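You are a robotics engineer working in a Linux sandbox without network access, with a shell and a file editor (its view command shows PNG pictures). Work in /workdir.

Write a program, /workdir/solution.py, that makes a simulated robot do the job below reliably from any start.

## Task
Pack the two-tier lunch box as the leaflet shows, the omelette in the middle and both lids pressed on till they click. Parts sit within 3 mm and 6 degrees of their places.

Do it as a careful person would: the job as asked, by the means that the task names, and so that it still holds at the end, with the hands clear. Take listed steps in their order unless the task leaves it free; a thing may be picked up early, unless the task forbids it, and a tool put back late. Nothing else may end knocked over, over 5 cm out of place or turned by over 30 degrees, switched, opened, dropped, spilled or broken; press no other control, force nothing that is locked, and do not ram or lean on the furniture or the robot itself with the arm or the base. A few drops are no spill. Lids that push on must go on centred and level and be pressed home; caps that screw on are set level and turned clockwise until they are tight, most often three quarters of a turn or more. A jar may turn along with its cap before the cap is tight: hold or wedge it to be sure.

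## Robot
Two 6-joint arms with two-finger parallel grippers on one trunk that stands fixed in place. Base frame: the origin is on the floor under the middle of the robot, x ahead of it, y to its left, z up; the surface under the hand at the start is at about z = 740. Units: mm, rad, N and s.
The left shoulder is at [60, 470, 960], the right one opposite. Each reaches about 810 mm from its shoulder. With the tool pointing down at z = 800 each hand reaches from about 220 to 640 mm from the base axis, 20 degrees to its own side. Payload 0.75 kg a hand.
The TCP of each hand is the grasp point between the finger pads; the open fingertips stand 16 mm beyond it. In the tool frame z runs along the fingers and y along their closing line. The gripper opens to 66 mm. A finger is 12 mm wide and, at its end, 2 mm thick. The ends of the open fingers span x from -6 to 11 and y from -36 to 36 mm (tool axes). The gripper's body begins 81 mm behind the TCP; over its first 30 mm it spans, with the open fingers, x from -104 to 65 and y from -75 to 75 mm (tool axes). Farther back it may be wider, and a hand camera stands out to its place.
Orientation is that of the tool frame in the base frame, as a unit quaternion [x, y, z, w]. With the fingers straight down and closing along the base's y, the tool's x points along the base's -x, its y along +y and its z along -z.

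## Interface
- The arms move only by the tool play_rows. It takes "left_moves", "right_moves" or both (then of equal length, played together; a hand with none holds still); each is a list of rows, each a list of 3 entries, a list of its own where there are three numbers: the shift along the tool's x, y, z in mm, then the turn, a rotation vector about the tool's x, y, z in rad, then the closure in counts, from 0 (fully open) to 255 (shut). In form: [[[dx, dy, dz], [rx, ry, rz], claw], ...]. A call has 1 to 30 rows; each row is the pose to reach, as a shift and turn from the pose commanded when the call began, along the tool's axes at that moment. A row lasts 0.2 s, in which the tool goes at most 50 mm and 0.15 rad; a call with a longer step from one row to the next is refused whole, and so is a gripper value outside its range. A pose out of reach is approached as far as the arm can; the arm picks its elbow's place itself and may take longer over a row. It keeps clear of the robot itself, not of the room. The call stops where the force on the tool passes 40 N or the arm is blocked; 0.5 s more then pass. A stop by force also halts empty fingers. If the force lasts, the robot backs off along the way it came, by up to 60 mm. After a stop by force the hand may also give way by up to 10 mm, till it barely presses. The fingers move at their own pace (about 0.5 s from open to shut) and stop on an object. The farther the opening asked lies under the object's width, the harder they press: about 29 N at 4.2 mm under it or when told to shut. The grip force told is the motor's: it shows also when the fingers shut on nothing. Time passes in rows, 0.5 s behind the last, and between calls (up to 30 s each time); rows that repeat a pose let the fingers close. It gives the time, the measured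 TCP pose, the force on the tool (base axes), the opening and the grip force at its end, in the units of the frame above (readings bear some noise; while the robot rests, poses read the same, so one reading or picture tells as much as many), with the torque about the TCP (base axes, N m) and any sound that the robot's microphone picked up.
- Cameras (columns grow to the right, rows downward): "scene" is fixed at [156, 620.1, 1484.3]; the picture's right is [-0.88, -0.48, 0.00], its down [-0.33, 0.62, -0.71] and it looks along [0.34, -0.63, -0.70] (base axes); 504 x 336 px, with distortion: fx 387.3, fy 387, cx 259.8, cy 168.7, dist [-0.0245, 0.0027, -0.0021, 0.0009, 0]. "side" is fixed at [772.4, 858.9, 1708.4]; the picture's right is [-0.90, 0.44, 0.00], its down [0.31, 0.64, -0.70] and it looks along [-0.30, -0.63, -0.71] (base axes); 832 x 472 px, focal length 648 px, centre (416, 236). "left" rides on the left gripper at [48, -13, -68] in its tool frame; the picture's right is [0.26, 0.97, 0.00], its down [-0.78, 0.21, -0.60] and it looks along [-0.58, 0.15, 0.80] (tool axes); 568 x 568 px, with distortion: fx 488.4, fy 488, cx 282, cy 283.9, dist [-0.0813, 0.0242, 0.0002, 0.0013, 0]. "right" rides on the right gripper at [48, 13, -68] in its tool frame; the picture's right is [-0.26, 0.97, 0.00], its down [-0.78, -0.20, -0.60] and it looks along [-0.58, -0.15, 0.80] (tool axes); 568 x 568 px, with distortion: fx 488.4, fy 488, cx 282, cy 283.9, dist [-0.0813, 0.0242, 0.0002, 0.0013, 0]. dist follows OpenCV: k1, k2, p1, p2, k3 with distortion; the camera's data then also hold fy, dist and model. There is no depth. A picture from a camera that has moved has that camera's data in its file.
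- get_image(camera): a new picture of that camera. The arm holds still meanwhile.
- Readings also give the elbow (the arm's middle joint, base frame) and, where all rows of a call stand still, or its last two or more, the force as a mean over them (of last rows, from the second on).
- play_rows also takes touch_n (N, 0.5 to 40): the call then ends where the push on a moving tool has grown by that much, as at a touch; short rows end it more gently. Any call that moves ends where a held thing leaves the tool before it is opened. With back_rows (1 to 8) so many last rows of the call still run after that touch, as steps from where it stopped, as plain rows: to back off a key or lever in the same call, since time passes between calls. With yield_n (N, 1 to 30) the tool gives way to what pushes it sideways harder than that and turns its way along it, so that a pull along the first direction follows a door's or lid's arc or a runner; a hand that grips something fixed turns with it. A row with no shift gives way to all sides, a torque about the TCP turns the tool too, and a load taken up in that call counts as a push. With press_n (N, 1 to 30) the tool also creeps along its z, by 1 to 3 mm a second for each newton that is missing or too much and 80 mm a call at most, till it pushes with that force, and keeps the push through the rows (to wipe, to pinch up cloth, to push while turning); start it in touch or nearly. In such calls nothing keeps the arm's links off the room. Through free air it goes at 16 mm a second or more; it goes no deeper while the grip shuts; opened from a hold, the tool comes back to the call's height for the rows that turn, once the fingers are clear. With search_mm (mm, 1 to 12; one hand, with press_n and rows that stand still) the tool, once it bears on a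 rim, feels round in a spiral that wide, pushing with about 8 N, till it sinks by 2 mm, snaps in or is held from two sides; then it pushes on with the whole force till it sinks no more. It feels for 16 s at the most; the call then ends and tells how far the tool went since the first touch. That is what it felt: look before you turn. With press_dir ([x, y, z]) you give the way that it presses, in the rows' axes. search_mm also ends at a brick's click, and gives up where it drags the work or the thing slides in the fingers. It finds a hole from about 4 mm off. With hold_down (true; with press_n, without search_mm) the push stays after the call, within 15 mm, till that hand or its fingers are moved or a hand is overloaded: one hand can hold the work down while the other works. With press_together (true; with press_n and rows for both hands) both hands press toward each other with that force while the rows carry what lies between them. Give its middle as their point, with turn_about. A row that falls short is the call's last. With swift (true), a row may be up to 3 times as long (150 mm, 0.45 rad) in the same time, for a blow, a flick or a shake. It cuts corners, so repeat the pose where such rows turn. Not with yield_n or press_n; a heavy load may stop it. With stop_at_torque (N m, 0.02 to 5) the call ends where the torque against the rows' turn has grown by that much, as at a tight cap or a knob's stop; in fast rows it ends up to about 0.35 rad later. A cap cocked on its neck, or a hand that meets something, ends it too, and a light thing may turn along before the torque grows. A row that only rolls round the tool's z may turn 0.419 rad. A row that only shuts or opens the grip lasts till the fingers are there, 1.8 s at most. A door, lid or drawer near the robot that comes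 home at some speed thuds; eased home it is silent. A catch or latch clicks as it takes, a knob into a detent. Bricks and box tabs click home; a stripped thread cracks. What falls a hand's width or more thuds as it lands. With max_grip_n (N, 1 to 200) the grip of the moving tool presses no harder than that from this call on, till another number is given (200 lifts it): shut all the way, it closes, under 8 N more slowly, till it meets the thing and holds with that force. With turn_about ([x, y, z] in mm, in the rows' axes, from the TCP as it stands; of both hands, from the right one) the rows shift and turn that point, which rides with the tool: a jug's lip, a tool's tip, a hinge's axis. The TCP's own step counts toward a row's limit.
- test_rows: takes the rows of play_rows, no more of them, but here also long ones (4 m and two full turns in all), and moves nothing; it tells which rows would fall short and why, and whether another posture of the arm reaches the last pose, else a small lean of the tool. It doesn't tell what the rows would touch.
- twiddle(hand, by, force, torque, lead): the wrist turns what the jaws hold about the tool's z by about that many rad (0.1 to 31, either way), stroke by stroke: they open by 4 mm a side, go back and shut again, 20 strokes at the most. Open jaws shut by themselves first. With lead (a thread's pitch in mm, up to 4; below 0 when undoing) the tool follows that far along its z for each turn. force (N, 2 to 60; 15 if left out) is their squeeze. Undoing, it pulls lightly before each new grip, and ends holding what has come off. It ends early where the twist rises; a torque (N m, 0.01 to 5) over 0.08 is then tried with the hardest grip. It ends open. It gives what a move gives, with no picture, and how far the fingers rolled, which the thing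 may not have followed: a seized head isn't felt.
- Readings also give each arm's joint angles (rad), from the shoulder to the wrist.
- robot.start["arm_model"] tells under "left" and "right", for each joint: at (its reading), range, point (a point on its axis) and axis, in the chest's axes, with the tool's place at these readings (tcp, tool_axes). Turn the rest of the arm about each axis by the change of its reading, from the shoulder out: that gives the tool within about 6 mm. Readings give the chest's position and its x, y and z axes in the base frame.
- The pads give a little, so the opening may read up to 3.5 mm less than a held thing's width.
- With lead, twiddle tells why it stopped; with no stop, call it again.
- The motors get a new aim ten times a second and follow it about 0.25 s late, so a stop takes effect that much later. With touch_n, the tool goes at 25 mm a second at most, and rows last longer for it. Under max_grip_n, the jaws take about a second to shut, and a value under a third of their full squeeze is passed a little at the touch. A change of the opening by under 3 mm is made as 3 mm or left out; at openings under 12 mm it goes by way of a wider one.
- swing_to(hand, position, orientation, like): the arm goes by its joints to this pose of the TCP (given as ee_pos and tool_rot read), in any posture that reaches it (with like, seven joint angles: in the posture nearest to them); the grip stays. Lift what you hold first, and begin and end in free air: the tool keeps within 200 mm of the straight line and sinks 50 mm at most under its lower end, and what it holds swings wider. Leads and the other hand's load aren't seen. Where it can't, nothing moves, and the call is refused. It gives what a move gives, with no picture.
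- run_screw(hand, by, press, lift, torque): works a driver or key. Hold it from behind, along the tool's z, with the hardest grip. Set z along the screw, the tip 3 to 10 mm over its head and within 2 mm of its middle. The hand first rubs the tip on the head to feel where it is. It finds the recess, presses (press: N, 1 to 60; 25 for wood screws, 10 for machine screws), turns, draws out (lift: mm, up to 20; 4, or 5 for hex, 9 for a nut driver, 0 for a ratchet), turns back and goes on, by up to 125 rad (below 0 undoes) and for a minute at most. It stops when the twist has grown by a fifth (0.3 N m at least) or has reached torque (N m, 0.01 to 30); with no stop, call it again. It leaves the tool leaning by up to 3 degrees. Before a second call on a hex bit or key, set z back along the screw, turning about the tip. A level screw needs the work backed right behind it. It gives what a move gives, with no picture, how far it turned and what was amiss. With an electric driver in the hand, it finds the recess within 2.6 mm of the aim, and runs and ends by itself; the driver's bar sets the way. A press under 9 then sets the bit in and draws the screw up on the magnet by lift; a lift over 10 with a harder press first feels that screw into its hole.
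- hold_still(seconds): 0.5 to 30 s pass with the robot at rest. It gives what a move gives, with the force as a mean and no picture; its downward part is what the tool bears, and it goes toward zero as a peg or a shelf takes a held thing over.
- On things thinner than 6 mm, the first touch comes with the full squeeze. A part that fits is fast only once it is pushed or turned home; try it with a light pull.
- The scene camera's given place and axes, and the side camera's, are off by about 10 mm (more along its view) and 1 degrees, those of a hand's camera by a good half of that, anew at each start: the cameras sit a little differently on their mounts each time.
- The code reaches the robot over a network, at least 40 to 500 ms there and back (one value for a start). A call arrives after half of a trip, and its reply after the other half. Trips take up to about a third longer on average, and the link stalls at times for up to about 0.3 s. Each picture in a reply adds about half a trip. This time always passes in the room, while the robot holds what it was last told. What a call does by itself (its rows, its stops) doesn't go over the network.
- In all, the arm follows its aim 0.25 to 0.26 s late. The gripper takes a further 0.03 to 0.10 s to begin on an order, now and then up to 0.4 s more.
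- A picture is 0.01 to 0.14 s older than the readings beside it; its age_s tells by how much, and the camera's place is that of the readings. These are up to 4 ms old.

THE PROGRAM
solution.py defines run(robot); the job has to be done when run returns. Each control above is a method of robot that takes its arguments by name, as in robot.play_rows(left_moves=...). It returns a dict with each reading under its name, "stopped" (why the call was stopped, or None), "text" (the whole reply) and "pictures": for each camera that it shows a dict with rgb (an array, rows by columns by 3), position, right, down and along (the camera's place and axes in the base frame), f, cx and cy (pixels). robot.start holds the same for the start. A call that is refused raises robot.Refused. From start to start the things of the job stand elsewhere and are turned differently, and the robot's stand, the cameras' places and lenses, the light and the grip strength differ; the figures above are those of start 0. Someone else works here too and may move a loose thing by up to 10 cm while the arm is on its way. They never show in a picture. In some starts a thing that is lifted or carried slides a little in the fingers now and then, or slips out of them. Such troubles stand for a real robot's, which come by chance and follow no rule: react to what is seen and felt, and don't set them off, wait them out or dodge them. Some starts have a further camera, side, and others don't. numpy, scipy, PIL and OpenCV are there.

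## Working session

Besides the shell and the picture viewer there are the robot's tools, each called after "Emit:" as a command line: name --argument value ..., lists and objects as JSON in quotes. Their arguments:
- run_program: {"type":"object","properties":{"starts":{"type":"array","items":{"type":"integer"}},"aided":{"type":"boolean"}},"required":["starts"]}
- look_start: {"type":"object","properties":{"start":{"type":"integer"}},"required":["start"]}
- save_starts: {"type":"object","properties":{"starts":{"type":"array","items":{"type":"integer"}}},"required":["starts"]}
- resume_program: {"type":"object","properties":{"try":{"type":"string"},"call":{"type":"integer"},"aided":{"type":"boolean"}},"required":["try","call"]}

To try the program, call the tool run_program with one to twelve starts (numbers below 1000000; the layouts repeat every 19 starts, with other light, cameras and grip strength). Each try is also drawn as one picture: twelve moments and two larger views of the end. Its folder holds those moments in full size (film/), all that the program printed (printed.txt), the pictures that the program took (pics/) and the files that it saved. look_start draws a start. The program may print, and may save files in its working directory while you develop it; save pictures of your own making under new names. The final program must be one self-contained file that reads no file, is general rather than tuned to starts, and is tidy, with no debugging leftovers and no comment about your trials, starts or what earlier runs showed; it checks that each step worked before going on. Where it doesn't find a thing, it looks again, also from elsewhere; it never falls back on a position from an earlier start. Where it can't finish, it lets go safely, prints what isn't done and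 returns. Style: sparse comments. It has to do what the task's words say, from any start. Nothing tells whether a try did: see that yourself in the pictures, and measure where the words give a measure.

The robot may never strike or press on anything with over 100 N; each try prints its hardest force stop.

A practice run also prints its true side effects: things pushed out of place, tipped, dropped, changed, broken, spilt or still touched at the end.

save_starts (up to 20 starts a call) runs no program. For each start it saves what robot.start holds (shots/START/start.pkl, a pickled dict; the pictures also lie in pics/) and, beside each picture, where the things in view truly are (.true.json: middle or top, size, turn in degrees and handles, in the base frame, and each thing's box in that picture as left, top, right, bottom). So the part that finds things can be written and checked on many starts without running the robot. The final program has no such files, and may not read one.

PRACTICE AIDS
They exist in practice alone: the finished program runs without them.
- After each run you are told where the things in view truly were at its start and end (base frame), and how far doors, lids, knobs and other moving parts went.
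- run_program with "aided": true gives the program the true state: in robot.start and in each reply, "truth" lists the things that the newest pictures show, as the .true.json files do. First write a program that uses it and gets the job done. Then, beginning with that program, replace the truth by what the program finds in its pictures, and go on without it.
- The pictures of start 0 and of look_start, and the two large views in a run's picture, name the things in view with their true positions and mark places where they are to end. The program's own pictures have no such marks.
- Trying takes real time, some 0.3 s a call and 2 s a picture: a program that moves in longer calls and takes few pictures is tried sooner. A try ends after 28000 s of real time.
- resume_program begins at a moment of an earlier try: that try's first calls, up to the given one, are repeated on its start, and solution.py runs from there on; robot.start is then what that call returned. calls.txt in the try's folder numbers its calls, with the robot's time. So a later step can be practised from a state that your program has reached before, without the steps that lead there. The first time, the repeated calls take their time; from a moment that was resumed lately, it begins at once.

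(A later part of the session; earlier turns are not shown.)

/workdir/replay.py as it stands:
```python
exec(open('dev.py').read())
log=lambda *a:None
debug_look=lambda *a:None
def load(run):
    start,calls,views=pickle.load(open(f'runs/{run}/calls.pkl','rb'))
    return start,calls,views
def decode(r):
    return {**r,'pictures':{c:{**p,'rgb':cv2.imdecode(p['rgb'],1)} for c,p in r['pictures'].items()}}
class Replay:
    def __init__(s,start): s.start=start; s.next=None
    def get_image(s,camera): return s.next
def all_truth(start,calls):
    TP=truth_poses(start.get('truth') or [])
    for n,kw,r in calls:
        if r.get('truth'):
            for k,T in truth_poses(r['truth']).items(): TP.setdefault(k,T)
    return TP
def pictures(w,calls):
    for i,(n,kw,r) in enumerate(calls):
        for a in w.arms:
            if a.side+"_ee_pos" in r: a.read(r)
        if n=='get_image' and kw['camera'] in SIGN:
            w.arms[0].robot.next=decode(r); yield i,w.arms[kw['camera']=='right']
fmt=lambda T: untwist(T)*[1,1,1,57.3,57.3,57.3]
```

```bash
cd /workdir && cat src/arm.py src/world.py
```

```text
FRICTION = np.array([3.6, 13, 5.5, 0.7, 0.7, 3.2]) * 1e-3
LEARNING = np.array([0.4, 0.5, 0.35, 0.4, 0.3, 0.4])
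STIFFNESS = np.array([43.0, 265, 227, 78, 37, 10]) * 1e3
WEIGHT = np.array([0, 12.1, 6, 6.5, 1.3, 0])
LOW, HIGH = np.array([-3.0, -1.75, 0.12, -1.3, 0.25, -2.9]), np.array([3.0, 1.19, 2.7, 1.3, 2.1, 2.9])
ENDS = np.array([[-3.03, -1.8, CRANK + 0.05, -3.03, -1.8, -3.03], [3.03, 1.21, 3.08, 3.03, 2.18, 3.03]])
REACH, STRETCH = 595.0, 601.0
STILL = np.zeros(3)


class Trouble(Exception):
    pass


def claw_for(opening):
    return float(np.interp(opening, [0, 13.9, 25.1, 45, 66], [255, 200, 160, 80, 0]))


def raised(T, height):
    return pose([0, 0, height]) @ T


class Arm:
    def __init__(self, robot, belief, side):
        self.robot, self.belief, self.side, self.claw, self.clicks, self.failed = robot, belief, side, 0.0, 0, []
        self.index, self.play = belief.grow(ARM_ERRORS), belief.grow(ARM_PLAY)
        self.shoulder = np.array([60.0, -470 * SIGN[side], 960])
        self.read(robot.start)
        self.command, self.adrift, self.bias, self.last_seen = self.reading, True, np.zeros(6), self.reading
        shot = Shot(robot.start["pictures"][side])
        self.mount, self.mount_score, self.held, self.mate = inv(self.reading) @ shot.given, 0.6, None, None
        self.find_mount(shot)

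    def read(self, reply):
        get = lambda key: np.array(reply[f"{self.side}_{key}"], float)
        self.reading = pose(get("ee_pos"), Rot.from_quat(get("tool_rot")).as_matrix())
        self.q, self.opening, self.force = np.delete(get("joint angles"), 2), float(get("grip_width")), get("contact_force")
        self.rest = inv(fk(self.side, self.q)) @ self.reading

    def chain(self):
        return list(self.index) + list(self.play)

    def frames(self, x):
        """The hidden errors: joint offsets, and misplacements before and after the arm."""
        x = self.belief.x if x is None else x
        e = x[self.index]
        return e[:6], pose(self.shoulder) @ twist(e[6:12]) @ pose(-self.shoulder), twist(e[12:] + x[self.play])

    def at(self, x=None):
        offsets, before, after = self.frames(x)
        return before @ fk(self.side, self.q + offsets) @ self.rest @ after

    def camera(self, x=None):
        return self.at(x) @ self.mount

    def tip(self):
        return apply(self.at(), TIP)

    def span(self, T):
        """The distance from the shoulder to the wrist, for one pose or many."""
        wrist = T[..., :3, 3] - HAND * T[..., :3, 2]
        return np.linalg.norm(wrist - apply(self.frames(None)[1], self.shoulder), axis=-1)

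    def within(self, T):
        """T, drawn toward the shoulder as far as the reach demands."""
        inward = unit((self.shoulder - T[:3, 3]) * [1, 1, 0])
        while self.span(T) > STRETCH and (self.shoulder - T[:3, 3]) @ inward > 200:
            T = pose(inward) @ T
        return T

    def joints(self, T):
        """The joint readings at which the hand truly is at T, or None."""
        offsets, before, after = self.frames(None)
        q = ik(self.side, inv(before) @ T @ inv(after))
        return None if q is None else q - offsets

    def reaches(self, T):
        q = self.joints(T)
        return q is not None and bool((q > LOW).all() and (q < HIGH).all()) and self.span(T) < STRETCH + 1

    def note(self, reply, command):
        self.read(reply)
        self.mate.read(reply)
        self.command = command
        self.clicks += any(line.startswith("heard") and ("snap" in line or "click" in line) for line in reply["text"].split("\n"))
        if reply["stopped"] or "out of reach" in reply["text"]:
            self.command, self.adrift = self.reading, True
            raise Trouble(f"the {self.side} arm: {reply['stopped'] or 'a pose is out of reach'}")

    def anchor(self):
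        """Commands the present pose outright, so that it is known what the rows count from."""
        T, self.adrift = fk(self.side, self.q - self.droop(self.q)), False
        with contextlib.suppress(self.robot.Refused):
            self.note(self.robot.swing_to(hand=self.side, position=T[:3, 3].tolist(), like=np.insert(self.q, 2, 0).tolist(),
                                          orientation=Rot.from_matrix(T[:3, :3]).as_quat().tolist()), T)

    def send(self, targets, **options):
        """Plays poses given as they would read, in as many calls as it takes."""
        for k in range(0, len(targets), 30):
            steps = [untwist(inv(self.command) @ T) for T in targets[k:k + 30]]
            rows = [[d[:3].tolist(), d[3:].tolist(), self.claw] for d in steps]
            self.note(self.robot.play_rows(**{self.side + "_moves": rows}, **options), targets[k + len(rows) - 1])

    def follow(self, path, pace, push=None):
        """Runs through joint readings at pace mm a row, leading each joint by its friction, and ends with a push in N."""
        rows, q, last = [], self.q, self.command
        for goal in path:
            lead = FRICTION * np.clip((goal - q) / 0.0015, -1, 1) - self.droop(goal)
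            if push is not None:
                lead += self.give(goal, push)
            d = untwist(inv(fk(self.side, q)) @ fk(self.side, goal))
            n = int(max(np.linalg.norm(d[:3]) / pace, np.abs(goal - q).max() / 0.1, np.linalg.norm(d[3:]) / 0.1)) + 1
            for k in range(0 if pace < 10 else 1, n + 1):
                T = fk(self.side, np.clip(q + (goal - q) * k / n + lead, *ENDS))
                d = untwist(inv(last) @ T)
                m = int(max(np.linalg.norm(d[:3]) / (48 if push is None else 3), np.linalg.norm(d[3:]) / 0.14)) + 1
                rows += [last @ twist(d * (j + 1) / m) for j in range(m)]
                last = T
            q = goal
        self.send(rows + [last])
        if pace < 10 and push is None:
            self.bias += LEARNING * np.clip(self.q - q, -0.015, 0.015)

    def give(self, q, push):
        """How far the soft joints have to be led for the fingertips to push with this force."""
        tips = np.array([apply(fk(self.side, q + d), TIP) for d in np.vstack([np.zeros(6), np.eye(6) * 1e-4])])
        return (tips[1:] - tips[0]) @ push * 1e4 / STIFFNESS

    def droop(self, q):
        """How far the joints come to rest from their command."""
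        return WEIGHT * self.give(q, -UP) + self.bias

    def line(self, T, pace=20.0, push=None):
        """Moves the hand straight to T."""
        here = self.at()
        d = untwist(inv(here) @ T)
        n = int(np.linalg.norm(d[:3]) / 20) + 1
        path = [self.joints(self.within(here @ twist(d * (k + 1) / n))) for k in range(n)]
        if any(q is None for q in path):
            raise Trouble("a pose is out of reach")
        self.follow(path, pace, push)

    def ease(self):
        """Stops pushing, so that the hand doesn't lurch when it lets go."""
        q, tip = self.q, self.tip()
        self.follow([q], 4, STILL)
        if np.linalg.norm(self.tip() - tip) > 1.5:
            self.bias += np.clip(self.q - q, -0.008, 0.008)
            self.follow([q], 4, STILL)

    def lowest(self, T):
        """The height of the lowest point of the hand at T and of what it holds."""
        hand = apply(T, np.reshape(hand_corners(self.opening), (-1, 3)))[:, 2].min()
        return min(hand, bottom(self.held, T @ self.held.local())) if self.held else hand

    def above(self, T, floor):
        return self.within(raised(T, max(0, floor - self.lowest(T))))

    def travel(self, T, floor):
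        """Goes to T by way of a height at which the hand and its load stay above floor."""
        lift = lambda P: self.above(P, floor)
        if self.lowest(self.at()) < floor - 8:
            self.line(lift(self.at()))
        if self.adrift:
            self.anchor()
        goal = self.joints(lift(T))
        if goal is None:
            raise Trouble("a pose is out of reach")
        offsets, before, after = self.frames(None)
        path = np.linspace(self.q, goal, int(np.abs(goal - self.q).max() / 0.3) + 2)[1:]
        self.follow([self.joints(lift(before @ fk(self.side, q + offsets) @ after)) for q in path], 25 if self.held else 40)
        if self.lowest(T) < floor - 1:
            self.line(T)

    def settle(self, T, points=(TIP,), sideways=0.7, height=1.5, tries=8):
        """Corrects until the given points of the hand's frame are near their places at T."""
        T = self.within(T)
        for k in range(tries + 1):
            miss = apply(self.at(), np.array(points)) - apply(T, np.array(points))
            slack = 1 + 0.1 * k
            if np.linalg.norm(miss[:, :2], axis=1).max() < sideways * slack and np.abs(miss[:, 2]).max() < height * slack:
                break
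            if k < tries:
                self.line(T, 6.0)
        log('    settle', k, miss.round(1).tolist())  #D
        if np.abs(miss).max() > 8:
            raise Trouble(f"the {self.side} hand doesn't get to its place")

    def grip(self, opening, **options):
        self.claw = claw_for(opening)
        self.send([self.command] * 2, **options)

    def shoot(self):
        shot = Shot(self.robot.get_image(camera=self.side)["pictures"][self.side])
        d = untwist(inv(self.last_seen) @ self.reading)
        keep = 0.9 * np.exp(-np.linalg.norm(d[:3]) / 200 - np.linalg.norm(d[3:]))
        self.belief.loosen(self.play, ARM_PLAY * np.sqrt(1 - keep ** 2), keep)
        self.last_seen = self.reading
        if self.mount_score < 0.85 and self.opening > 65 and self.tip()[2] > TABLE + 200:
            self.find_mount(shot)
        hide_fingers(shot, self.mount, self.opening)
        return shot

    def find_mount(self, shot):
        """Finds where the camera truly sits from the fingers in its picture."""
        given = inv(self.reading) @ shot.given
        turn = np.eye(6)
        turn[:3, 3:] = np.cross(np.eye(3), given[:3, 3])
        cov = turn @ np.diag(spread(6, 6, 6, 0.5, 0.5, 0.5) ** 2) @ turn.T
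        match = search(shot, inv(given), cov, fingers(self.opening), keep=6)
        if match.score > self.mount_score:
            self.mount, self.mount_score = inv(match.pose), match.score


NAMES = ("rice", "lid", "inner", "upper", "rack", "divider1", "divider2") + CUPS
STANCES = ((0, 0), (1, 0), (1, 1), (1, 2), (1, 3), (2, 0))
View = namedtuple("View", "shot camera others")
SIGHT = {"inner": 0.74, "rice": 0.58, "upper": 0.58}


def turned(T, body):
    """The poses in which a thing looks much as it does at T."""
    return [T @ pose(R=rz(a)) for a in np.arange(0, 6, np.pi / (2 if abs(body.size[0] - body.size[1]) < 10 else 1))]


def pass_mark(body, wanted):
    """The score from which on a match counts."""
    return 0.62 if not wanted else 0.36 if body.tips else 0.5


def hollow(shot, match, body, others):
    """Whether a match takes a plain face of a cup for its mouth."""
    return body.kind in CUPS and match.score > 0 and filled(shot, match.pose @ stance(body.tips), others)[0] is False


def vague(body):
    return np.diag((spread(6, 6, 10, 8, 8, 10) if body.kind in CUPS else spread(6, 6, 10, 8, 5, 5)) ** 2)


def agree(views, body, T):
    """Fits a thing near T to several views at once; gives how well they bear it out, and the pose."""
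    cov, noise = vague(body) / 2, np.diag(spread(1.5, 1.5, 1.5, 0.7, 0.7, 0.7) ** 2)
    for shot, camera, others in views:
        match = search(shot, inv(camera) @ T, cov + noise, body.shape, others)
        if match.score > 0.4 and match.count > 50:
            gain, rest = cov @ np.linalg.inv(cov + noise), np.linalg.inv(np.linalg.inv(cov + noise) + match.info)
            T, cov = T @ twist(gain @ match.shift), cov - gain @ (cov + noise - rest) @ gain.T
    matches = [fit(shot, inv(camera) @ T, noise, body.shape, others, np.zeros(6), (3, 1.8, 1.1, 0.8)) for shot, camera, others in views]
    counts = np.array([m.count for m in matches])
    faces = [filled(v.shot, m.pose @ stance(body.tips), v.others) for v, m in zip(views, matches) if m.count and body.kind in CUPS]
    wrong = sum((f[0] is False) + f[1:].count(True) for f in faces)
    return counts @ [m.score for m in matches] / (counts.sum() + 60) - 0.3 * wrong / max(len(faces), 1), T


class World:
    def __init__(self, robot):
        self.belief, self.table = Belief(), Table()
        self.arms = [Arm(robot, self.belief, side) for side in SIGN]
        self.arms[0].mate, self.arms[1].mate = self.arms[::-1]
        self.things = {name: Body(self.belief, name) for name in NAMES}
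        for name, x in (("divider1", POCKET), ("divider2", -POCKET)):
            self.things[name].put(self.things["rack"], pose([x, 0, RACK_FLOOR]), spread(0.5, 0.8, 0.1, 1, 2, 1))

    def scene(self):
        return {b: b.at() for b in self.things.values() if b.known()}

    def riders(self, root):
        return [b for b in self.things.values() if b is not root and b.mover() is root]

    def blockers(self, arm, body, scene):
        camera = arm.camera()
        reach = np.linalg.norm(scene[body][:3, 3] - camera[:3, 3]) + 180 if body else np.inf
        views = [(inv(T) @ camera, b.shape) for b, T in scene.items() if b is not body]
        views.append((inv(arm.mate.at()) @ camera, hand_shape(arm.mate.opening)))
        return [(back, shape) for back, shape in views if np.linalg.norm(back[:3, 3]) < reach]

    def observe(self, arm, shot, body, wanted=False):
        """Fits one thing in a picture and, if it is well seen, takes that in. None: too little of it is in view."""
        others, mover = self.blockers(arm, body, self.scene()), body.mover()
        if len(trace(shot, inv(arm.camera()) @ body.at(), body.shape, others).uv) < (30 if wanted else 70 + 0.6 * body.size.max()):
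            return None
        T, D = self.belief.predict(arm, body, self.belief.x)
        own = D[:, mover.index] * mover.slack
        match = search(shot, T, D @ self.belief.P @ D.T + FINE + own @ own.T, body.shape, others)
        if hollow(shot, match, body, others):
            return 0.0
        if match.score > pass_mark(body, wanted) and not self.belief.update(arm, body, match, FINE):
            if wanted or match.score > 0.75:
                self.belief.loosen(mover.index, mover.slack)
                if not self.belief.update(arm, body, match, FINE, 50):
                    return 0.0
        return match.score

    def look(self, arm, *wanted):
        """Takes in a new picture and tells for each wanted thing whether it is there; None where it is hidden."""
        shot, camera = arm.shoot(), inv(arm.camera())
        rest = sorted((b for b in self.scene() if b not in wanted), key=lambda b: -unit(apply(camera, b.at()[:3, 3]))[2])
        scores = {b: self.observe(arm, shot, b, b in wanted) for b in list(wanted) + rest}
        debug_look(self, arm, shot, scores, wanted)  #D
        shown = [b for b, score in scores.items() if (score or 0) > pass_mark(b, b in wanted)]
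        shown += [b.mover() for b in shown]
        return [None if scores[b] is None and b not in shown else b in shown for b in wanted]

    def judge(self, arm, shot, lead, group, T):
        """How well a group of things fits a picture with its lead near T, and the lead's match."""
        camera = arm.camera()
        scene = lambda T: {**self.scene(), **{b: T @ inv(lead.at()) @ b.at() for b in group}}
        D = self.belief.predict(arm, SimpleNamespace(at=lambda x: T, chain=list), self.belief.x)[1]
        window = np.sqrt(np.diag(D @ self.belief.P @ D.T)) * [0, 0, 1, 1, 1, 0] + spread(5, 5, 2, 0.4, 0.4, 5 if lead.size[0] > 100 else 12)
        others = self.blockers(arm, lead, scene(T))
        match = search(shot, inv(camera) @ T, np.diag(window ** 2), lead.shape, others)
        if match.score < SIGHT.get(lead.kind, 0.61) or match.count < 60 + 0.5 * lead.size[0] or hollow(shot, match, lead, others):
            return 0.0, match
        there = scene(camera @ match.pose)
        rest = [search(shot, inv(camera) @ there[b], np.diag(spread(1.5, 1.5, 1.5, 2, 2, 2) ** 2), b.shape, self.blockers(arm, b, there))
                for b in group if b is not lead]
        backing = np.average([m.score for m in rest], weights=[m.count + 1 for m in rest]) if rest else match.score
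        return (match.score + backing) / 2 * (backing > 0.5), match

    def locate(self, arm, shot, root):
        """Seeks a thing that stands on the table, with all that is on it, anywhere in a picture."""
        group = [root] + self.riders(root)
        lead = max(group, key=lambda b: (b.kind != "divider", b.at()[2, 3] + b.size[2]))
        allowed = (FIELD[..., 0] > 195) & (FIELD[..., 0] < 730)
        for b, T in self.scene().items():
            allowed &= b in group or b.parent is not None or distance(FIELD, T, b.size) > 8
        merit, match = 0.0, None
        for colour, T in spot(shot, arm.camera(), lead, lead.at()[2, 3], allowed):
            turns = sorted(turned(T, lead), key=lambda P: -np.cos(heading(P) - heading(lead.at())))
            for k, P in enumerate(turns if len(group) > 1 else turns[:1]):
                edges, found = self.judge(arm, shot, lead, group, P)
                log('   spot', lead.name, fmt(P)[[0, 1, 5]], '%.2f %.2f %.2f' % (colour, edges, found.score), found.count)  #D
                if edges and edges + 0.3 * colour - 0.03 * bool(k) > merit:
                    merit, match = edges + 0.3 * colour - 0.03 * bool(k), found
        if match and not (root.known() and self.belief.update(arm, lead, match, ROUGH)) and merit > root.merit - 0.03:
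            root.lay(arm.camera() @ match.pose @ inv(lead.at()) @ root.at(), 100, 30)
            root.merit = merit * self.belief.update(arm, lead, match, ROUGH, 60)
            log('   new', root.name, fmt(root.at())[[0, 1, 5]], root.merit)  #D
        elif match:
            root.merit = max(root.merit, merit)

    def guesses(self, root, view, allowed):
        """Poses in which a fallen thing may lie, by one view, with their merits."""
        shot, camera, others = view
        middle, nod = pose(root.size[2] / 2 * UP), 0.45 if root.kind in CUPS else 0.25
        leans = [middle @ pose(R=rx(a) @ ry(b)) @ inv(middle) for a in (0, 0.45, -0.45) for b in (0, nod, -nod)]
        for foot in TABLE + np.arange(0, 80, 25):
            for _, T in spot(shot, camera, root, foot, allowed):
                propped = any(distance(T[:3, 3] - 15 * UP, P, b.size) < root.size[0] / 2 for b, P in self.scene().items())
                for lean in leans if propped else leans[:int(foot == TABLE)]:
                    match = search(shot, inv(camera) @ T @ lean, vague(root), root.shape, others, keep=2)
                    if match.score > 0.3 and self.possible(root, camera @ match.pose):
                        yield match.score * match.count / (match.count + 40), camera @ match.pose

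    def possible(self, root, T):
        sunk = any(distance(apply(T, root.size[2] / 2 * UP), P, b.size) < -11 for b, P in self.scene().items())
        return T[2, 2] > 0.7 and bottom(root, T) > TABLE - 12 and not sunk

    def hunt(self, root, views, reach):
        """Seeks a thing that has fallen, however it lies and on whatever, within reach of its last place."""
        if root.known() or self.riders(root) or root.kind == "rack":
            return
        allowed = (np.linalg.norm(FIELD - root.at()[:3, 3], axis=2) < reach) & (FIELD[..., 0] < 730)
        stances = STANCES if root.kind in CUPS else STANCES[:1]
        guesses, tried, found = [], [], []
        for (tips, _), (k, view) in itertools.product(stances[:2], enumerate(views)):
            root.tip(tips)
            guesses += [(merit, k, T) for merit, T in self.guesses(root, view, allowed)]
        for _, k, T in sorted(guesses, key=lambda guess: -guess[0]):
            if len(tried) < 8 and all(np.abs(misfit(root, P, T)).max() > 8 for P in sum(tried, [])):
                tried.append(turned(T, root))
                for tips, turn in stances:
                    root.tip(tips)
                    score, P = agree(views[k:] + views[:k], root, T @ pose(R=rz(turn * np.pi / 2)))
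                    log('   hunt', root.name, len(tried), tips, turn, '%.2f' % score, fmt(P))  #D
                    found.append((score * self.possible(root, P), tips, P))
        score, tips, T = max(found, key=lambda f: f[0], default=(0, 0, None))
        root.forget()
        if score > 0.48:
            root.tip(tips)
            root.put(None, T, spread(1.5, 1.5, 1.5, 2, 2, 2), spread(2, 2, 2, 2, 2, 2))
            if not root.perched():
                root.lay(T, 2, 2)
            root.merit = 1.0
```

```bash
cd /workdir && cat src/plan.py src/dbg.py
```

```text
Hold = namedtuple("Hold", "height opening width force turns offsets")
Move = namedtuple("Move", "cost arm grasp goal")
ALONG = (0, 20, 40, 55)
HOLDS = {"rice": Hold(20, 66, 58, 28, (0, 2), ALONG), "inner": Hold(8, 66, 58, 22, (0, 2), ALONG),
         "upper": Hold(14, 66, 52, 20, (0, 2), ALONG), "lid": Hold(6, 66, 58, 22, (0, 2), ALONG),
         "divider": Hold(21, 22, 3, 15, (1, 3), (0,)), **{cup: Hold(30.5, 58, 44, 12, (0, 1, 2, 3), (0,)) for cup in CUPS}}
TOW_OPENING = 28
FIXED = ("rack", "divider")
SHOULDERS = np.array([[60.0, 470], [60, -470]])


def grasps(body, lean):
    """Hand poses in the thing's frame, with their costs. Leaning and off-centre grasps reach farther."""
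    hold, found = HOLDS[body.kind], []
    pitches = [p for p in (0, 7, -7, 14, -14, 20, -20, 27, 33, 39) if abs(p) <= lean] + [-35, -40, -45, 45, 50, 55] * bool(body.tips)
    height = body.size[2] / 2 - 3 if body.tips else hold.height
    offsets = (0, 12) if body.kind in CUPS and body.perched() else hold.offsets
    for turn, pitch, offset, roll in itertools.product(hold.turns, pitches, offsets, (0, 4, -4, 7, -7) if lean > 25 else (0,)):
        if offset <= (20 if lean < 25 else 55):
            R = down(turn * np.pi / 2, np.radians(pitch), np.radians(roll))
            tip = rz(turn * np.pi / 2) @ [-offset * np.sign(pitch), 0, height + 6 * np.sin(np.radians(abs(pitch)))]
            cost = 0.5 * abs(pitch) + 0.02 * pitch ** 2 + (0.6 if body.kind == "rice" else 0.3) * offset + 4 * abs(roll)
            found.append((cost, pose(tip, R) @ pose(-TIP)))
    return found


def strain(arm, T, points, scene):
    """The cost of a hand pose among the things of a scene; infinite where it can't be taken."""
    span = arm.span(T)
    if span > REACH or min(T[0, 3], T[0, 3] - 260 * T[0, 2]) < 215 or T[2, 2] > -0.54 or not arm.reaches(T):
        return np.inf
    P = apply(T, points)
    gaps = [distance(P, at, body.size).min() for body, at in scene.items() if np.linalg.norm(at[:3, 3] - T[:3, 3]) < 260]
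    gap = min(gaps + [P[:, 2].min() - TABLE + 8])
    failures = sum(np.linalg.norm(untwist(inv(F) @ T) * [1, 1, 1, 100, 100, 100]) < 20 for F in arm.failed)
    if gap < 0 or failures > 1:
        return np.inf
    outside = np.maximum(np.abs(P[:, 1]) - 330, 0).max() + 6 * max(250 - T[0, 3], 0)
    return 0.25 * max(14 - gap, 0) ** 2 + 0.3 * max(span - 575, 0) + 1.5 * abs(arm.joints(T)[5]) + 0.05 * outside + 15 * failures


def picks(arms, body, scene, lean):
    points, rest = hand_points(HOLDS[body.kind].opening), {b: T for b, T in scene.items() if b is not body}
    if body.kind == "divider":
        rest = {b: T for b, T in rest.items() if b.kind != "upper"}
    found = [Move(cost + strain(arm, scene[body] @ G, points, rest), arm, G, None) for cost, G in grasps(body, lean) for arm in arms]
    return sorted((m for m in found if m.cost < np.inf), key=lambda m: m.cost)


def aims(body, T, goal):
    """The poses that will do for a thing that is to go from T to goal; a toppled one is first turned up where it lies."""
    if not body.tips:
        return turned(goal, body)
    quarter = stance(body.tips - 1) @ inv(stance(body.tips))
    return [pose([*T[:2, 3], TABLE], rz(yaw)) @ quarter for yaw in np.arange(16) * np.pi / 8]


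def route(moves, body, goals, scene):
    """The cheapest of these picks that also sets the thing down at one of the goals, or None."""
    points, best = hand_points(release(body)), Move(np.inf, None, None, None)
    rest = {b: T for b, T in scene.items() if b is not body and (b.kind, body.kind) != ("upper", "divider")}
    for move in moves:
        for T in goals if move.cost < best.cost else ():
            cost = move.cost + strain(move.arm, T @ move.grasp, points, rest)
            if cost < best.cost:
                roll = move.arm.joints(T @ move.grasp)[5] - move.arm.joints(scene[body] @ move.grasp)[5]
                cost += 15 * max(abs(roll) - 2.2, 0)
            if cost < best.cost:
                best = move._replace(cost=cost, goal=T)
    return best if best.arm else None


def release(body):
    return min(HOLDS[body.kind].width + 12, 66)


def spots(body, xs, ys, step):
    yaws = np.radians(np.arange(0, 360 if body.tips else 90 if body.kind in CUPS else 180, step))
    return np.array([pose([x, y, TABLE], rz(yaw)) for x, y, yaw in itertools.product(xs, ys, yaws)])


def room(body, places, scene, edges):
    """The gaps between a thing at each of many places and each other thing of the scene; the last is to the table's edge."""
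    outline = ring(*body.size[:2], min(body.size[0] / 2, 8), 12)[0]
    P = np.einsum("nij,kj->nki", places[:, :3, :3], np.vstack([outline, outline * [0.9, 0, 0]])) + places[:, None, :3, 3]
    edge = np.minimum((P[..., :2] - edges).min(2), 290 - np.abs(P[..., 1])).min(1)
    return np.stack([distance(P, T, b.size).min(1) for b, T in scene.items() if b is not body] + [edge], 1)


def beyond(places, limit):
    """By how much places lie farther than limit from the left and the right shoulder."""
    return np.maximum(np.linalg.norm(places[..., None, :2, 3] - SHOULDERS, axis=-1) - limit, 0)


def choose_site(rice, scene, fixed, edges, inertia):
    """Where both hands can fill the box (None: where it is), and the things that have to make way for it."""
    places = np.concatenate([spots(rice, range(270, 470, 10), range(-80, 81, 10), 15), [scene[rice]]])
    others = [b for b in scene if b is not rice]
    gaps = room(rice, places, scene, edges)
    far = np.array([beyond(places @ pose([x, 0, 0]), 568) for x in np.arange(-2, 3) * 2 * SLOT])
    cost = far[1:4].sum((0, 2)) + 20 * np.maximum(np.minimum(far[:3], far[2:]) - 15, 0).sum((0, 2))
    hand = beyond(next(T for b, T in scene.items() if b.kind == "rack"), 0).argmin()
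    cost += sum(30 * beyond(places @ pose([x, 0, 0]), 586)[:, hand] for x in (-SLOT, SLOT))
    cost += sum(np.maximum(262 - (places @ pose([x, 0, 0]))[:, 0, 3], 0) * 20 for x in (-2 * SLOT, 2 * SLOT))
    cost += 8 * np.abs(places[:, 1, 0]) + 0.15 * np.maximum(45 - gaps[:, -1], 0) ** 2 + 300 * np.maximum(15 - gaps[:, -1], 0)
    cost[-1] -= inertia
    crowding = 0.1 * np.maximum(50 - gaps[:, :-1], 0) ** 2 + 300 * np.maximum(18 - gaps[:, :-1], 0)
    crowding[:-1] += 1e6 * (gaps[:-1, :-1] < 8)
    moving = np.array([np.inf if b in fixed else 90 if b.kind in CUPS else 150 for b in others])
    best = (cost + np.minimum(crowding, moving).sum(1)).argmin()
    return places[best] if best < len(places) - 1 else None, [b for b, c, m in zip(others, crowding[best], moving) if c > m]


def stage(arms, body, goal, scene, edges, keep_free):
    """A move to a free spot from which the thing can be taken on to goal, or None."""
    moves = picks(arms, body, scene, 40)
    if not moves or body.kind in FIXED:
        return None
    places = spots(body, range(270, 630, 20), range(-280, 281, 20), 22.5)
    gaps = room(body, places, {**scene, **keep_free}, edges)
    cost = np.where(gaps.min(1) < 12, np.inf, (0.05 * np.maximum(60 - gaps, 0) ** 2 + 6 * np.maximum(22 - gaps, 0)).sum(1))
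    cost += 0.05 * np.linalg.norm(places[:, :3, 3] - scene[body][:3, 3], axis=1)
    first = [any(m.arm is arm for m in moves) for arm in arms]
    second = beyond(goal, 0) < max(beyond(goal, 0).min() + 1, REACH)
    far = beyond(places, 540)[:, first].min(1), beyond(places, 540)[:, second].min(1)
    cost += np.where((far[0] < 170) & (far[1] < 120), far[0] + far[1], np.inf)
    order = [k for k in np.argsort(cost + np.random.default_rng(0).uniform(0, 8, len(cost)))[:200] if cost[k] < np.inf]
    for lean, k in itertools.product((15, 20), order):
        move = route(moves[:80], body, [places[k]] if body.tips else turned(places[k], body), scene)
        later = {**scene, body: places[k]}
        if move and route(picks(arms, body, {**later, **keep_free}, lean), body, aims(body, places[k], goal), later):
            return move
    return None


def smooth(body):
    """Whether a thing's top gives the fingertips no rim to hook."""
    return body.kind == "lid" or body.tips > 0


def tows(arms, body, scene, edges):
    """Fingertips on top of a thing that can't be grasped, and a clear way to draw it to where it can; or None."""
    T, rest, found = scene[body], {b: T for b, T in scene.items() if b is not body}, []
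    for arm, swing, pitch in itertools.product(arms, (0, -0.4, 0.4), np.radians(np.arange(0, 56, 5))):
        out = T[:3, 3] - arm.shoulder
        hand = pose(T[:3, 3] + (body.size[2] - 6 * (not smooth(body))) * UP, down(np.arctan2(out[1], out[0]) + swing, pitch)) @ pose(-TIP)
        found.append(Move(30 * pitch + 5 * abs(swing) + strain(arm, hand, hand_points(TOW_OPENING), rest), arm, inv(T) @ hand, None))
    move = min(found, key=lambda m: m.cost)
    if move.cost < np.inf:
        inward, gaps = unit((move.arm.shoulder - T[:3, 3]) * [1, 1, 0]), np.minimum(room(body, T[None], scene, edges) - 1, 12)
        angles = sorted(np.arange(-10, 11) * 0.3, key=abs)
        for angles, lean, length in itertools.product((angles[:7], angles[7:]), (27, 40), (60, 90, 120, 150)):
            for angle in angles:
                way = np.array([pose(rz(angle) @ inward * d) @ T for d in np.linspace(10, length, 8)])
                clear = all(strain(move.arm, P @ move.grasp, hand_points(TOW_OPENING), rest) < np.inf for P in way[1::2])
                if clear and (room(body, way, scene, edges) > gaps).all() and picks(arms, body, {**scene, body: way[-2]}, lean):
                    return move._replace(goal=way[-1])
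    return None


import pickle, traceback
TNAMES={'rice tier':'rice','upper tier':'upper','inner lid':'inner','lunch box lid':'lid','bean cup':'bean','omelette cup':'omelette','tomato cup':'tomato','divider':'divider','divider rack':'rack'}
np.set_printoptions(precision=1,suppress=True,linewidth=200)
LOGF=open('log.txt','w'); CALLS=[]; VIEWS=[]; TAP=[]
def log(*a):
    if a[0].strip()!='chi' or float(a[2])>25: print(f'[{len(CALLS)}]',*a,file=LOGF,flush=True)
def fmt(T): return untwist(T)*[1,1,1,57.3,57.3,57.3]
def state(a,tag,T=None):
    log('  ',tag,'z %.1f'%a.tip()[2],'err',None if T is None else np.r_[a.tip()-apply(T,TIP),57.3*rotvec(a.at()[:3,:3]@T[:3,:3].T)],'F',a.force,'open',a.opening)
class Tap:
    def __init__(s,robot): s.robot=robot; s.start=robot.start; s.Refused=robot.Refused; TAP.append(s)
    def __getattr__(s,name):
        def call(**kw):
            r=getattr(s.robot,name)(**kw); s.last=r
            CALLS.append((name,kw,{k:v if k!='pictures' else {c:{**p,'rgb':cv2.imencode('.png',p['rgb'])[1]} for c,p in v.items()} for k,v in r.items()}))
            extra=[l for l in r['text'].split('\n') if not l.startswith(('left','right','chest','clock','truth'))]
            if name!='get_image' and (extra or r['stopped']): log('   >>',r['stopped'],extra)
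            return r
        return call
def overlay(w,arm,shot,tag):
    im=(255*(shot.rgb[...,::-1]/255)**.7).astype(np.uint8).copy(); sc=w.scene()
    for b in sc:
        e=trace(shot,inv(arm.camera())@b.at(),b.shape,w.blockers(arm,b,sc))
        if not len(e.uv): continue
        d,s=steps(shot,e,3); s=(s*np.exp(-.5*(d/1.2)**2)).max(1)
        for u,s in zip(e.uv,s): cv2.circle(im,tuple((u*16).round().astype(int)),12,(255,255,0) if s>.4 else (255,0,255),-1,cv2.LINE_AA,4)
    cv2.putText(im,f'{len(CALLS)} {arm.side} {tag}',(4,560),0,.55,(0,255,255),1,cv2.LINE_AA)
    cv2.imwrite(f'ov_{len(CALLS):04d}.jpg',im)
def debug_look(w,arm,shot,scores,wanted):
    txt=' '.join(f"{b.name}{'*'*(b in wanted)}:{'-' if s is None else '%.2f'%s}" for b,s in scores.items() if s is not None or b in wanted)
    tr=''
    for t in TAP[0].last.get('truth') or []:
        for b in wanted:
            if TNAMES.get(t['name'])==b.kind:
                c=apply(b.at(),b.size*[0,0,.5])
                if b.kind!='divider' or np.linalg.norm(c-t['centre'])<25: tr+=f" | {b.name} true {t['centre']} {t['yaw']} tilt {t.get('tilt')} d {c-t['centre']}"
    log('look',arm.side,txt,tr); overlay(w,arm,shot,txt[:50])
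    VIEWS.append((len(CALLS),arm.side,arm.camera(),arm.mount,arm.opening,{b.name:T for b,T in w.scene().items()},arm.mate.at(),arm.mate.opening))
_run=run
def run(robot):
    try: _run(Tap(robot))
    except Exception: log(traceback.format_exc()); print(traceback.format_exc()[-200:])
    pickle.dump((robot.start,CALLS,VIEWS),open('calls.pkl','wb'))
```

```bash
cd /workdir && cat t_final.py; for s in 29:355 30:311 31:327 32:342; do r=${s%%:*}; n=${s##*:}; grep -E "^\[($n|$((n-1)))\]" runs/022_start$r/log.txt | cut -c1-520; done
python - <<'E'
import cv2,numpy as np
ims=[cv2.imread(f'runs/022_start{r}/ov_{n:04d}.jpg') for r,n in ((29,355),(30,311),(31,327),(32,342))]
ims=[cv2.resize(i[130:430,84:484],None,fx=2,fy=2,interpolation=cv2.INTER_CUBIC) for i in ims]
cv2.imwrite('v/rev.png',np.vstack([np.hstack(ims[:2]),np.hstack(ims[2:])]))
E
```

```text
exec(open('replay.py').read())
import glob
np.set_printoptions(precision=1,suppress=True,linewidth=200)
verbose='-v' in sys.argv
allo=[]
for d in sorted(sum([glob.glob(f'runs/{p}*') for p in sys.argv[1:]],[])):
    try: start,calls,views=load(d[5:])
    except Exception: continue
    hist={}; up=None
    for i,(n,kw,r) in enumerate(calls):
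        tr={t['name']:t for t in r.get('truth') or []}
        if 'upper tier' in tr: up=tr['upper tier']
        if up is None or up['centre'][2]<795 or up['centre'][2]>805: continue
        for c in ('bean','omelette','tomato'):
            t=tr.get(c+' cup')
            if t and 'upper tier' in tr and abs(t['centre'][2]-811)<1.5:
                v=rz(-np.radians(up['yaw']))@(np.array(t['centre'])-up['centre'])
                v[0]=abs(v[0])-53.7 if c!='omelette' else v[0]
                if abs(v[0])<10 and abs(v[1])<10: hist.setdefault(c,[]).append((i+1,*v[:2].round(1)))
    if verbose:
        for c,h in hist.items(): print(c,[(a,float(b),float(e)) for k,(a,b,e) in enumerate(h) if k==0 or h[k-1][1:]!=(b,e)])
    o={c:np.array(h)[-4:,1:].mean(0) for c,h in hist.items()}
    allo+=[(np.linalg.norm(v),d[5:],c,v) for c,v in o.items()]
allo.sort(key=lambda a:-a[0]); print(len(allo),'median %.1f'%np.median([a[0] for a in allo]))
for a in allo[:12]: print('%.1f'%a[0],*a[1:])
[355]     chi upper 36.2 [-2.2 -2.9 -0.   0.   0.  -0. ]
[355] look right rice*:0.46 upper*:0.67 bean*:0.60 omelette*:0.73 tomato*:0.77  | rice true [366.0, -5.0, 761.0] 165.0 tilt 0 d [-0.5  2.9 -0. ] | upper true [366.0, -5.0, 802.0] -15.0 tilt 0 d [-0.2  2.7  0.1] | bean true [415.0, -18.0, 811.0] -105.0 tilt 0 d [2.8 5.8 0.2] | omelette true [367.0, -6.0, 811.0] -15.0 tilt 0 d [2.8 5.6 0.1] | tomato true [314.0, 8.0, 811.0] -15.0 tilt 0 d [2.2 4.1 0.3]
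[355]    review [[-0.8, 3.2], [3.4, 2.9], [1.8, 1.6]]
[355] site (np.float64(248.0), np.float64(-354.0)) False []
[355] fetch bean right 68.01417846992332 [   0.     1.    47.5 -123.7  123.7    7.6]
[311]     chi upper 77.5 [-0.5 -2.7  0.   0.1 -0.  -0.1]
[311] look left rice*:0.71 upper*:0.59 bean*:0.78 omelette*:0.81 tomato*:0.79  | rice true [285.0, 19.0, 761.0] 90.0 tilt 0 d [-8.8  0.9 -0. ] | upper true [286.0, 19.0, 802.0] -90.0 tilt 0 d [-9.4  0.5  0.1] | bean true [285.0, -34.0, 811.0] -90.0 tilt 0 d [-6.4  0.5  0. ] | omelette true [286.0, 17.0, 811.0] 90.0 tilt 0 d [-6.5  1.   0.1] | tomato true [286.0, 71.0, 811.0] -90.0 tilt 0 d [-6.6  1.   0.2]
[311]    review [[-0.8, 2.1], [1.4, 2.8], [1.2, 2.4]]
[311] site (np.float64(233.0), np.float64(-405.0)) [300.   0. 740.   0.   0.  90.] []
[311] fetch rice right 1.0442833703644538 [  3.   0.  36.   0. 180.   0.]
[327] look left rice*:- upper*:0.81 bean*:0.68 omelette*:0.84 tomato*:0.76 lid:0.80  | rice true [370.0, 0.0, 761.0] -30.0 tilt 0 d [-6.9  6.9  0. ] | upper true [370.0, 1.0, 802.0] -30.0 tilt 0 d [-6.7  5.9 -0.1] | bean true [414.0, -25.0, 811.0] -120.0 tilt 0 d [-5.6  6.4 -0.1] | omelette true [372.0, 0.0, 811.0] -30.0 tilt 0 d [-5.4  5.9  0. ] | tomato true [325.0, 27.0, 811.0] -120.0 tilt 0 d [-5.7  5.5 -0. ]
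[327]    review [[-1.8, 0.2], [3.1, 0.8], [2.7, 0.6]]
[327] site (np.float64(233.0), np.float64(-303.0)) False []
[327] fetch omelette left 58.68365745981552 [   0.     3.    46.5  127.3 -127.3   -0. ]
[342] look left rice*:- upper*:0.78 bean*:0.90 omelette*:0.92 tomato*:0.78 divider2:0.89 lid:0.89  | rice true [358.0, 18.0, 761.0] 149.0 tilt 0 d [ 1.3 -8.   0. ] | upper true [358.0, 17.0, 802.0] -30.0 tilt 0 d [ 1.7 -7.2 -0.2] | bean true [315.0, 43.0, 811.0] -31.0 tilt 0 d [ 1.8 -6.4  0.2] | omelette true [357.0, 17.0, 811.0] 60.0 tilt 0 d [ 1.4 -7.1 -0.2] | tomato true [405.0, -9.0, 811.0] 150.0 tilt 0 d [ 0.7 -7.9 -0.2]
[342]    review [[-3.0, -0.9], [1.2, 0.5], [0.9, -0.9]]
[342] site (np.float64(236.0), np.float64(-189.0)) False []
[342] fetch bean left 58.050715377688356 [ -0.   -3.   46.5 127.3 127.3   0. ]
```

View /workdir/v/rev.png

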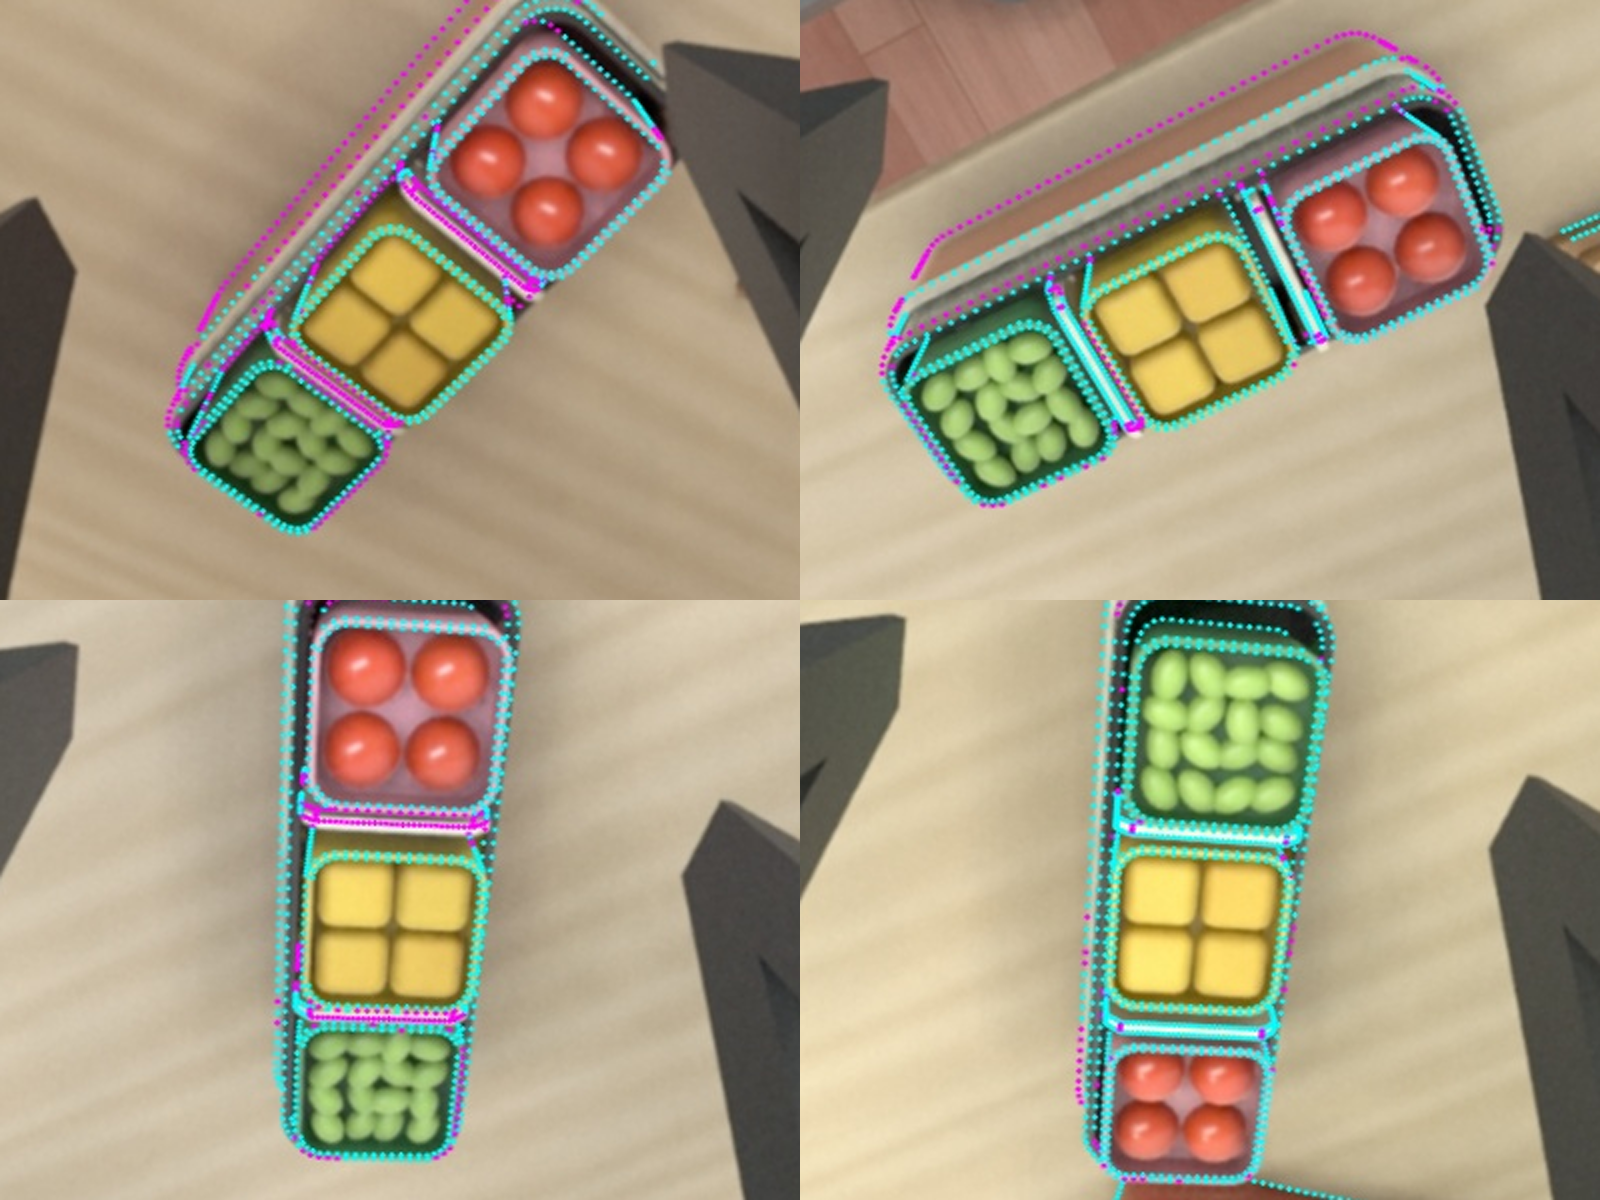

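```bash
cd /workdir && export OMP_NUM_THREADS=1 OPENBLAS_NUM_THREADS=1; ls runs | cut -c1-3 | uniq -c | tr '\n' ' '; echo; python t_final.py 017 018 019 020 021; cat replay.py; cat evc.sh
```

```text
      1 002       1 003       1 004       3 005       3 006       1 007       4 008      10 009       8 010       1 011      12 012      12 013       8 014       6 015       8 016      12 017       6 018       3 019       6 020       8 021       4 022 
96 median 1.0
2.7 021_start80 bean [-2.7  0. ]
2.2 017_start90 omelette [-2. -1.]
2.2 020_start80 omelette [2. 1.]
2.2 017_start87 tomato [-2.1  0.5]
2.1 017_start79 tomato [-0.7  2. ]
2.0 018_start79 bean [-0.7 -1.9]
2.0 017_start81 bean [-2.  -0.3]
1.8 021_start10 tomato [-1.8 -0.3]
1.7 017_start85 bean [-1.7 -0.2]
1.7 021_start15 tomato [-1.7  0. ]
1.6 020_start82 bean [ 1.3 -1. ]
1.5 017_start83 omelette [-0.4  1.4]
exec(open('dev.py').read())
log=lambda *a:None
debug_look=lambda *a:None
def load(run):
    start,calls,views=pickle.load(open(f'runs/{run}/calls.pkl','rb'))
    return start,calls,views
def decode(r):
    return {**r,'pictures':{c:{**p,'rgb':cv2.imdecode(p['rgb'],1)} for c,p in r['pictures'].items()}}
class Replay:
    def __init__(s,start): s.start=start; s.next=None
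    def get_image(s,camera): return s.next
def all_truth(start,calls):
    TP=truth_poses(start.get('truth') or [])
    for n,kw,r in calls:
        if r.get('truth'):
            for k,T in truth_poses(r['truth']).items(): TP.setdefault(k,T)
    return TP
def pictures(w,calls):
    for i,(n,kw,r) in enumerate(calls):
        for a in w.arms:
            if a.side+"_ee_pos" in r: a.read(r)
        if n=='get_image' and kw['camera'] in SIGN:
            w.arms[0].robot.next=decode(r); yield i,w.arms[kw['camera']=='right']
fmt=lambda T: untwist(T)*[1,1,1,57.3,57.3,57.3]
for r in "$@"; do echo "== $r"; grep -E "CHAOS|TROUBLE|aside|tow |hunt|Error" runs/$r/log.txt | awk -F'[][]' '$2>22' | python -c "
import sys,re
best=None; out=[]
for l in sys.stdin:
    l=re.sub(r' +',' ',l.strip().replace('[ ','['))
    if ' hunt ' in l:
        sc=float(l.split()[6])
        if best is None or sc>best[0]: best=(sc,l)
        continue
    if best: out.append(re.sub(r'(\d{2,})\.\d*',r'\1',best[1])); best=None
    if 'on purpose' in l: continue
    if 'CHAOS' in l or 'aside' in l or 'tow' in l: l=' '.join(l.split()[:3])
    out.append(l.replace('the commanded pose is now the measured one','')[:90])
print('; '.join(out))
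"; done
```

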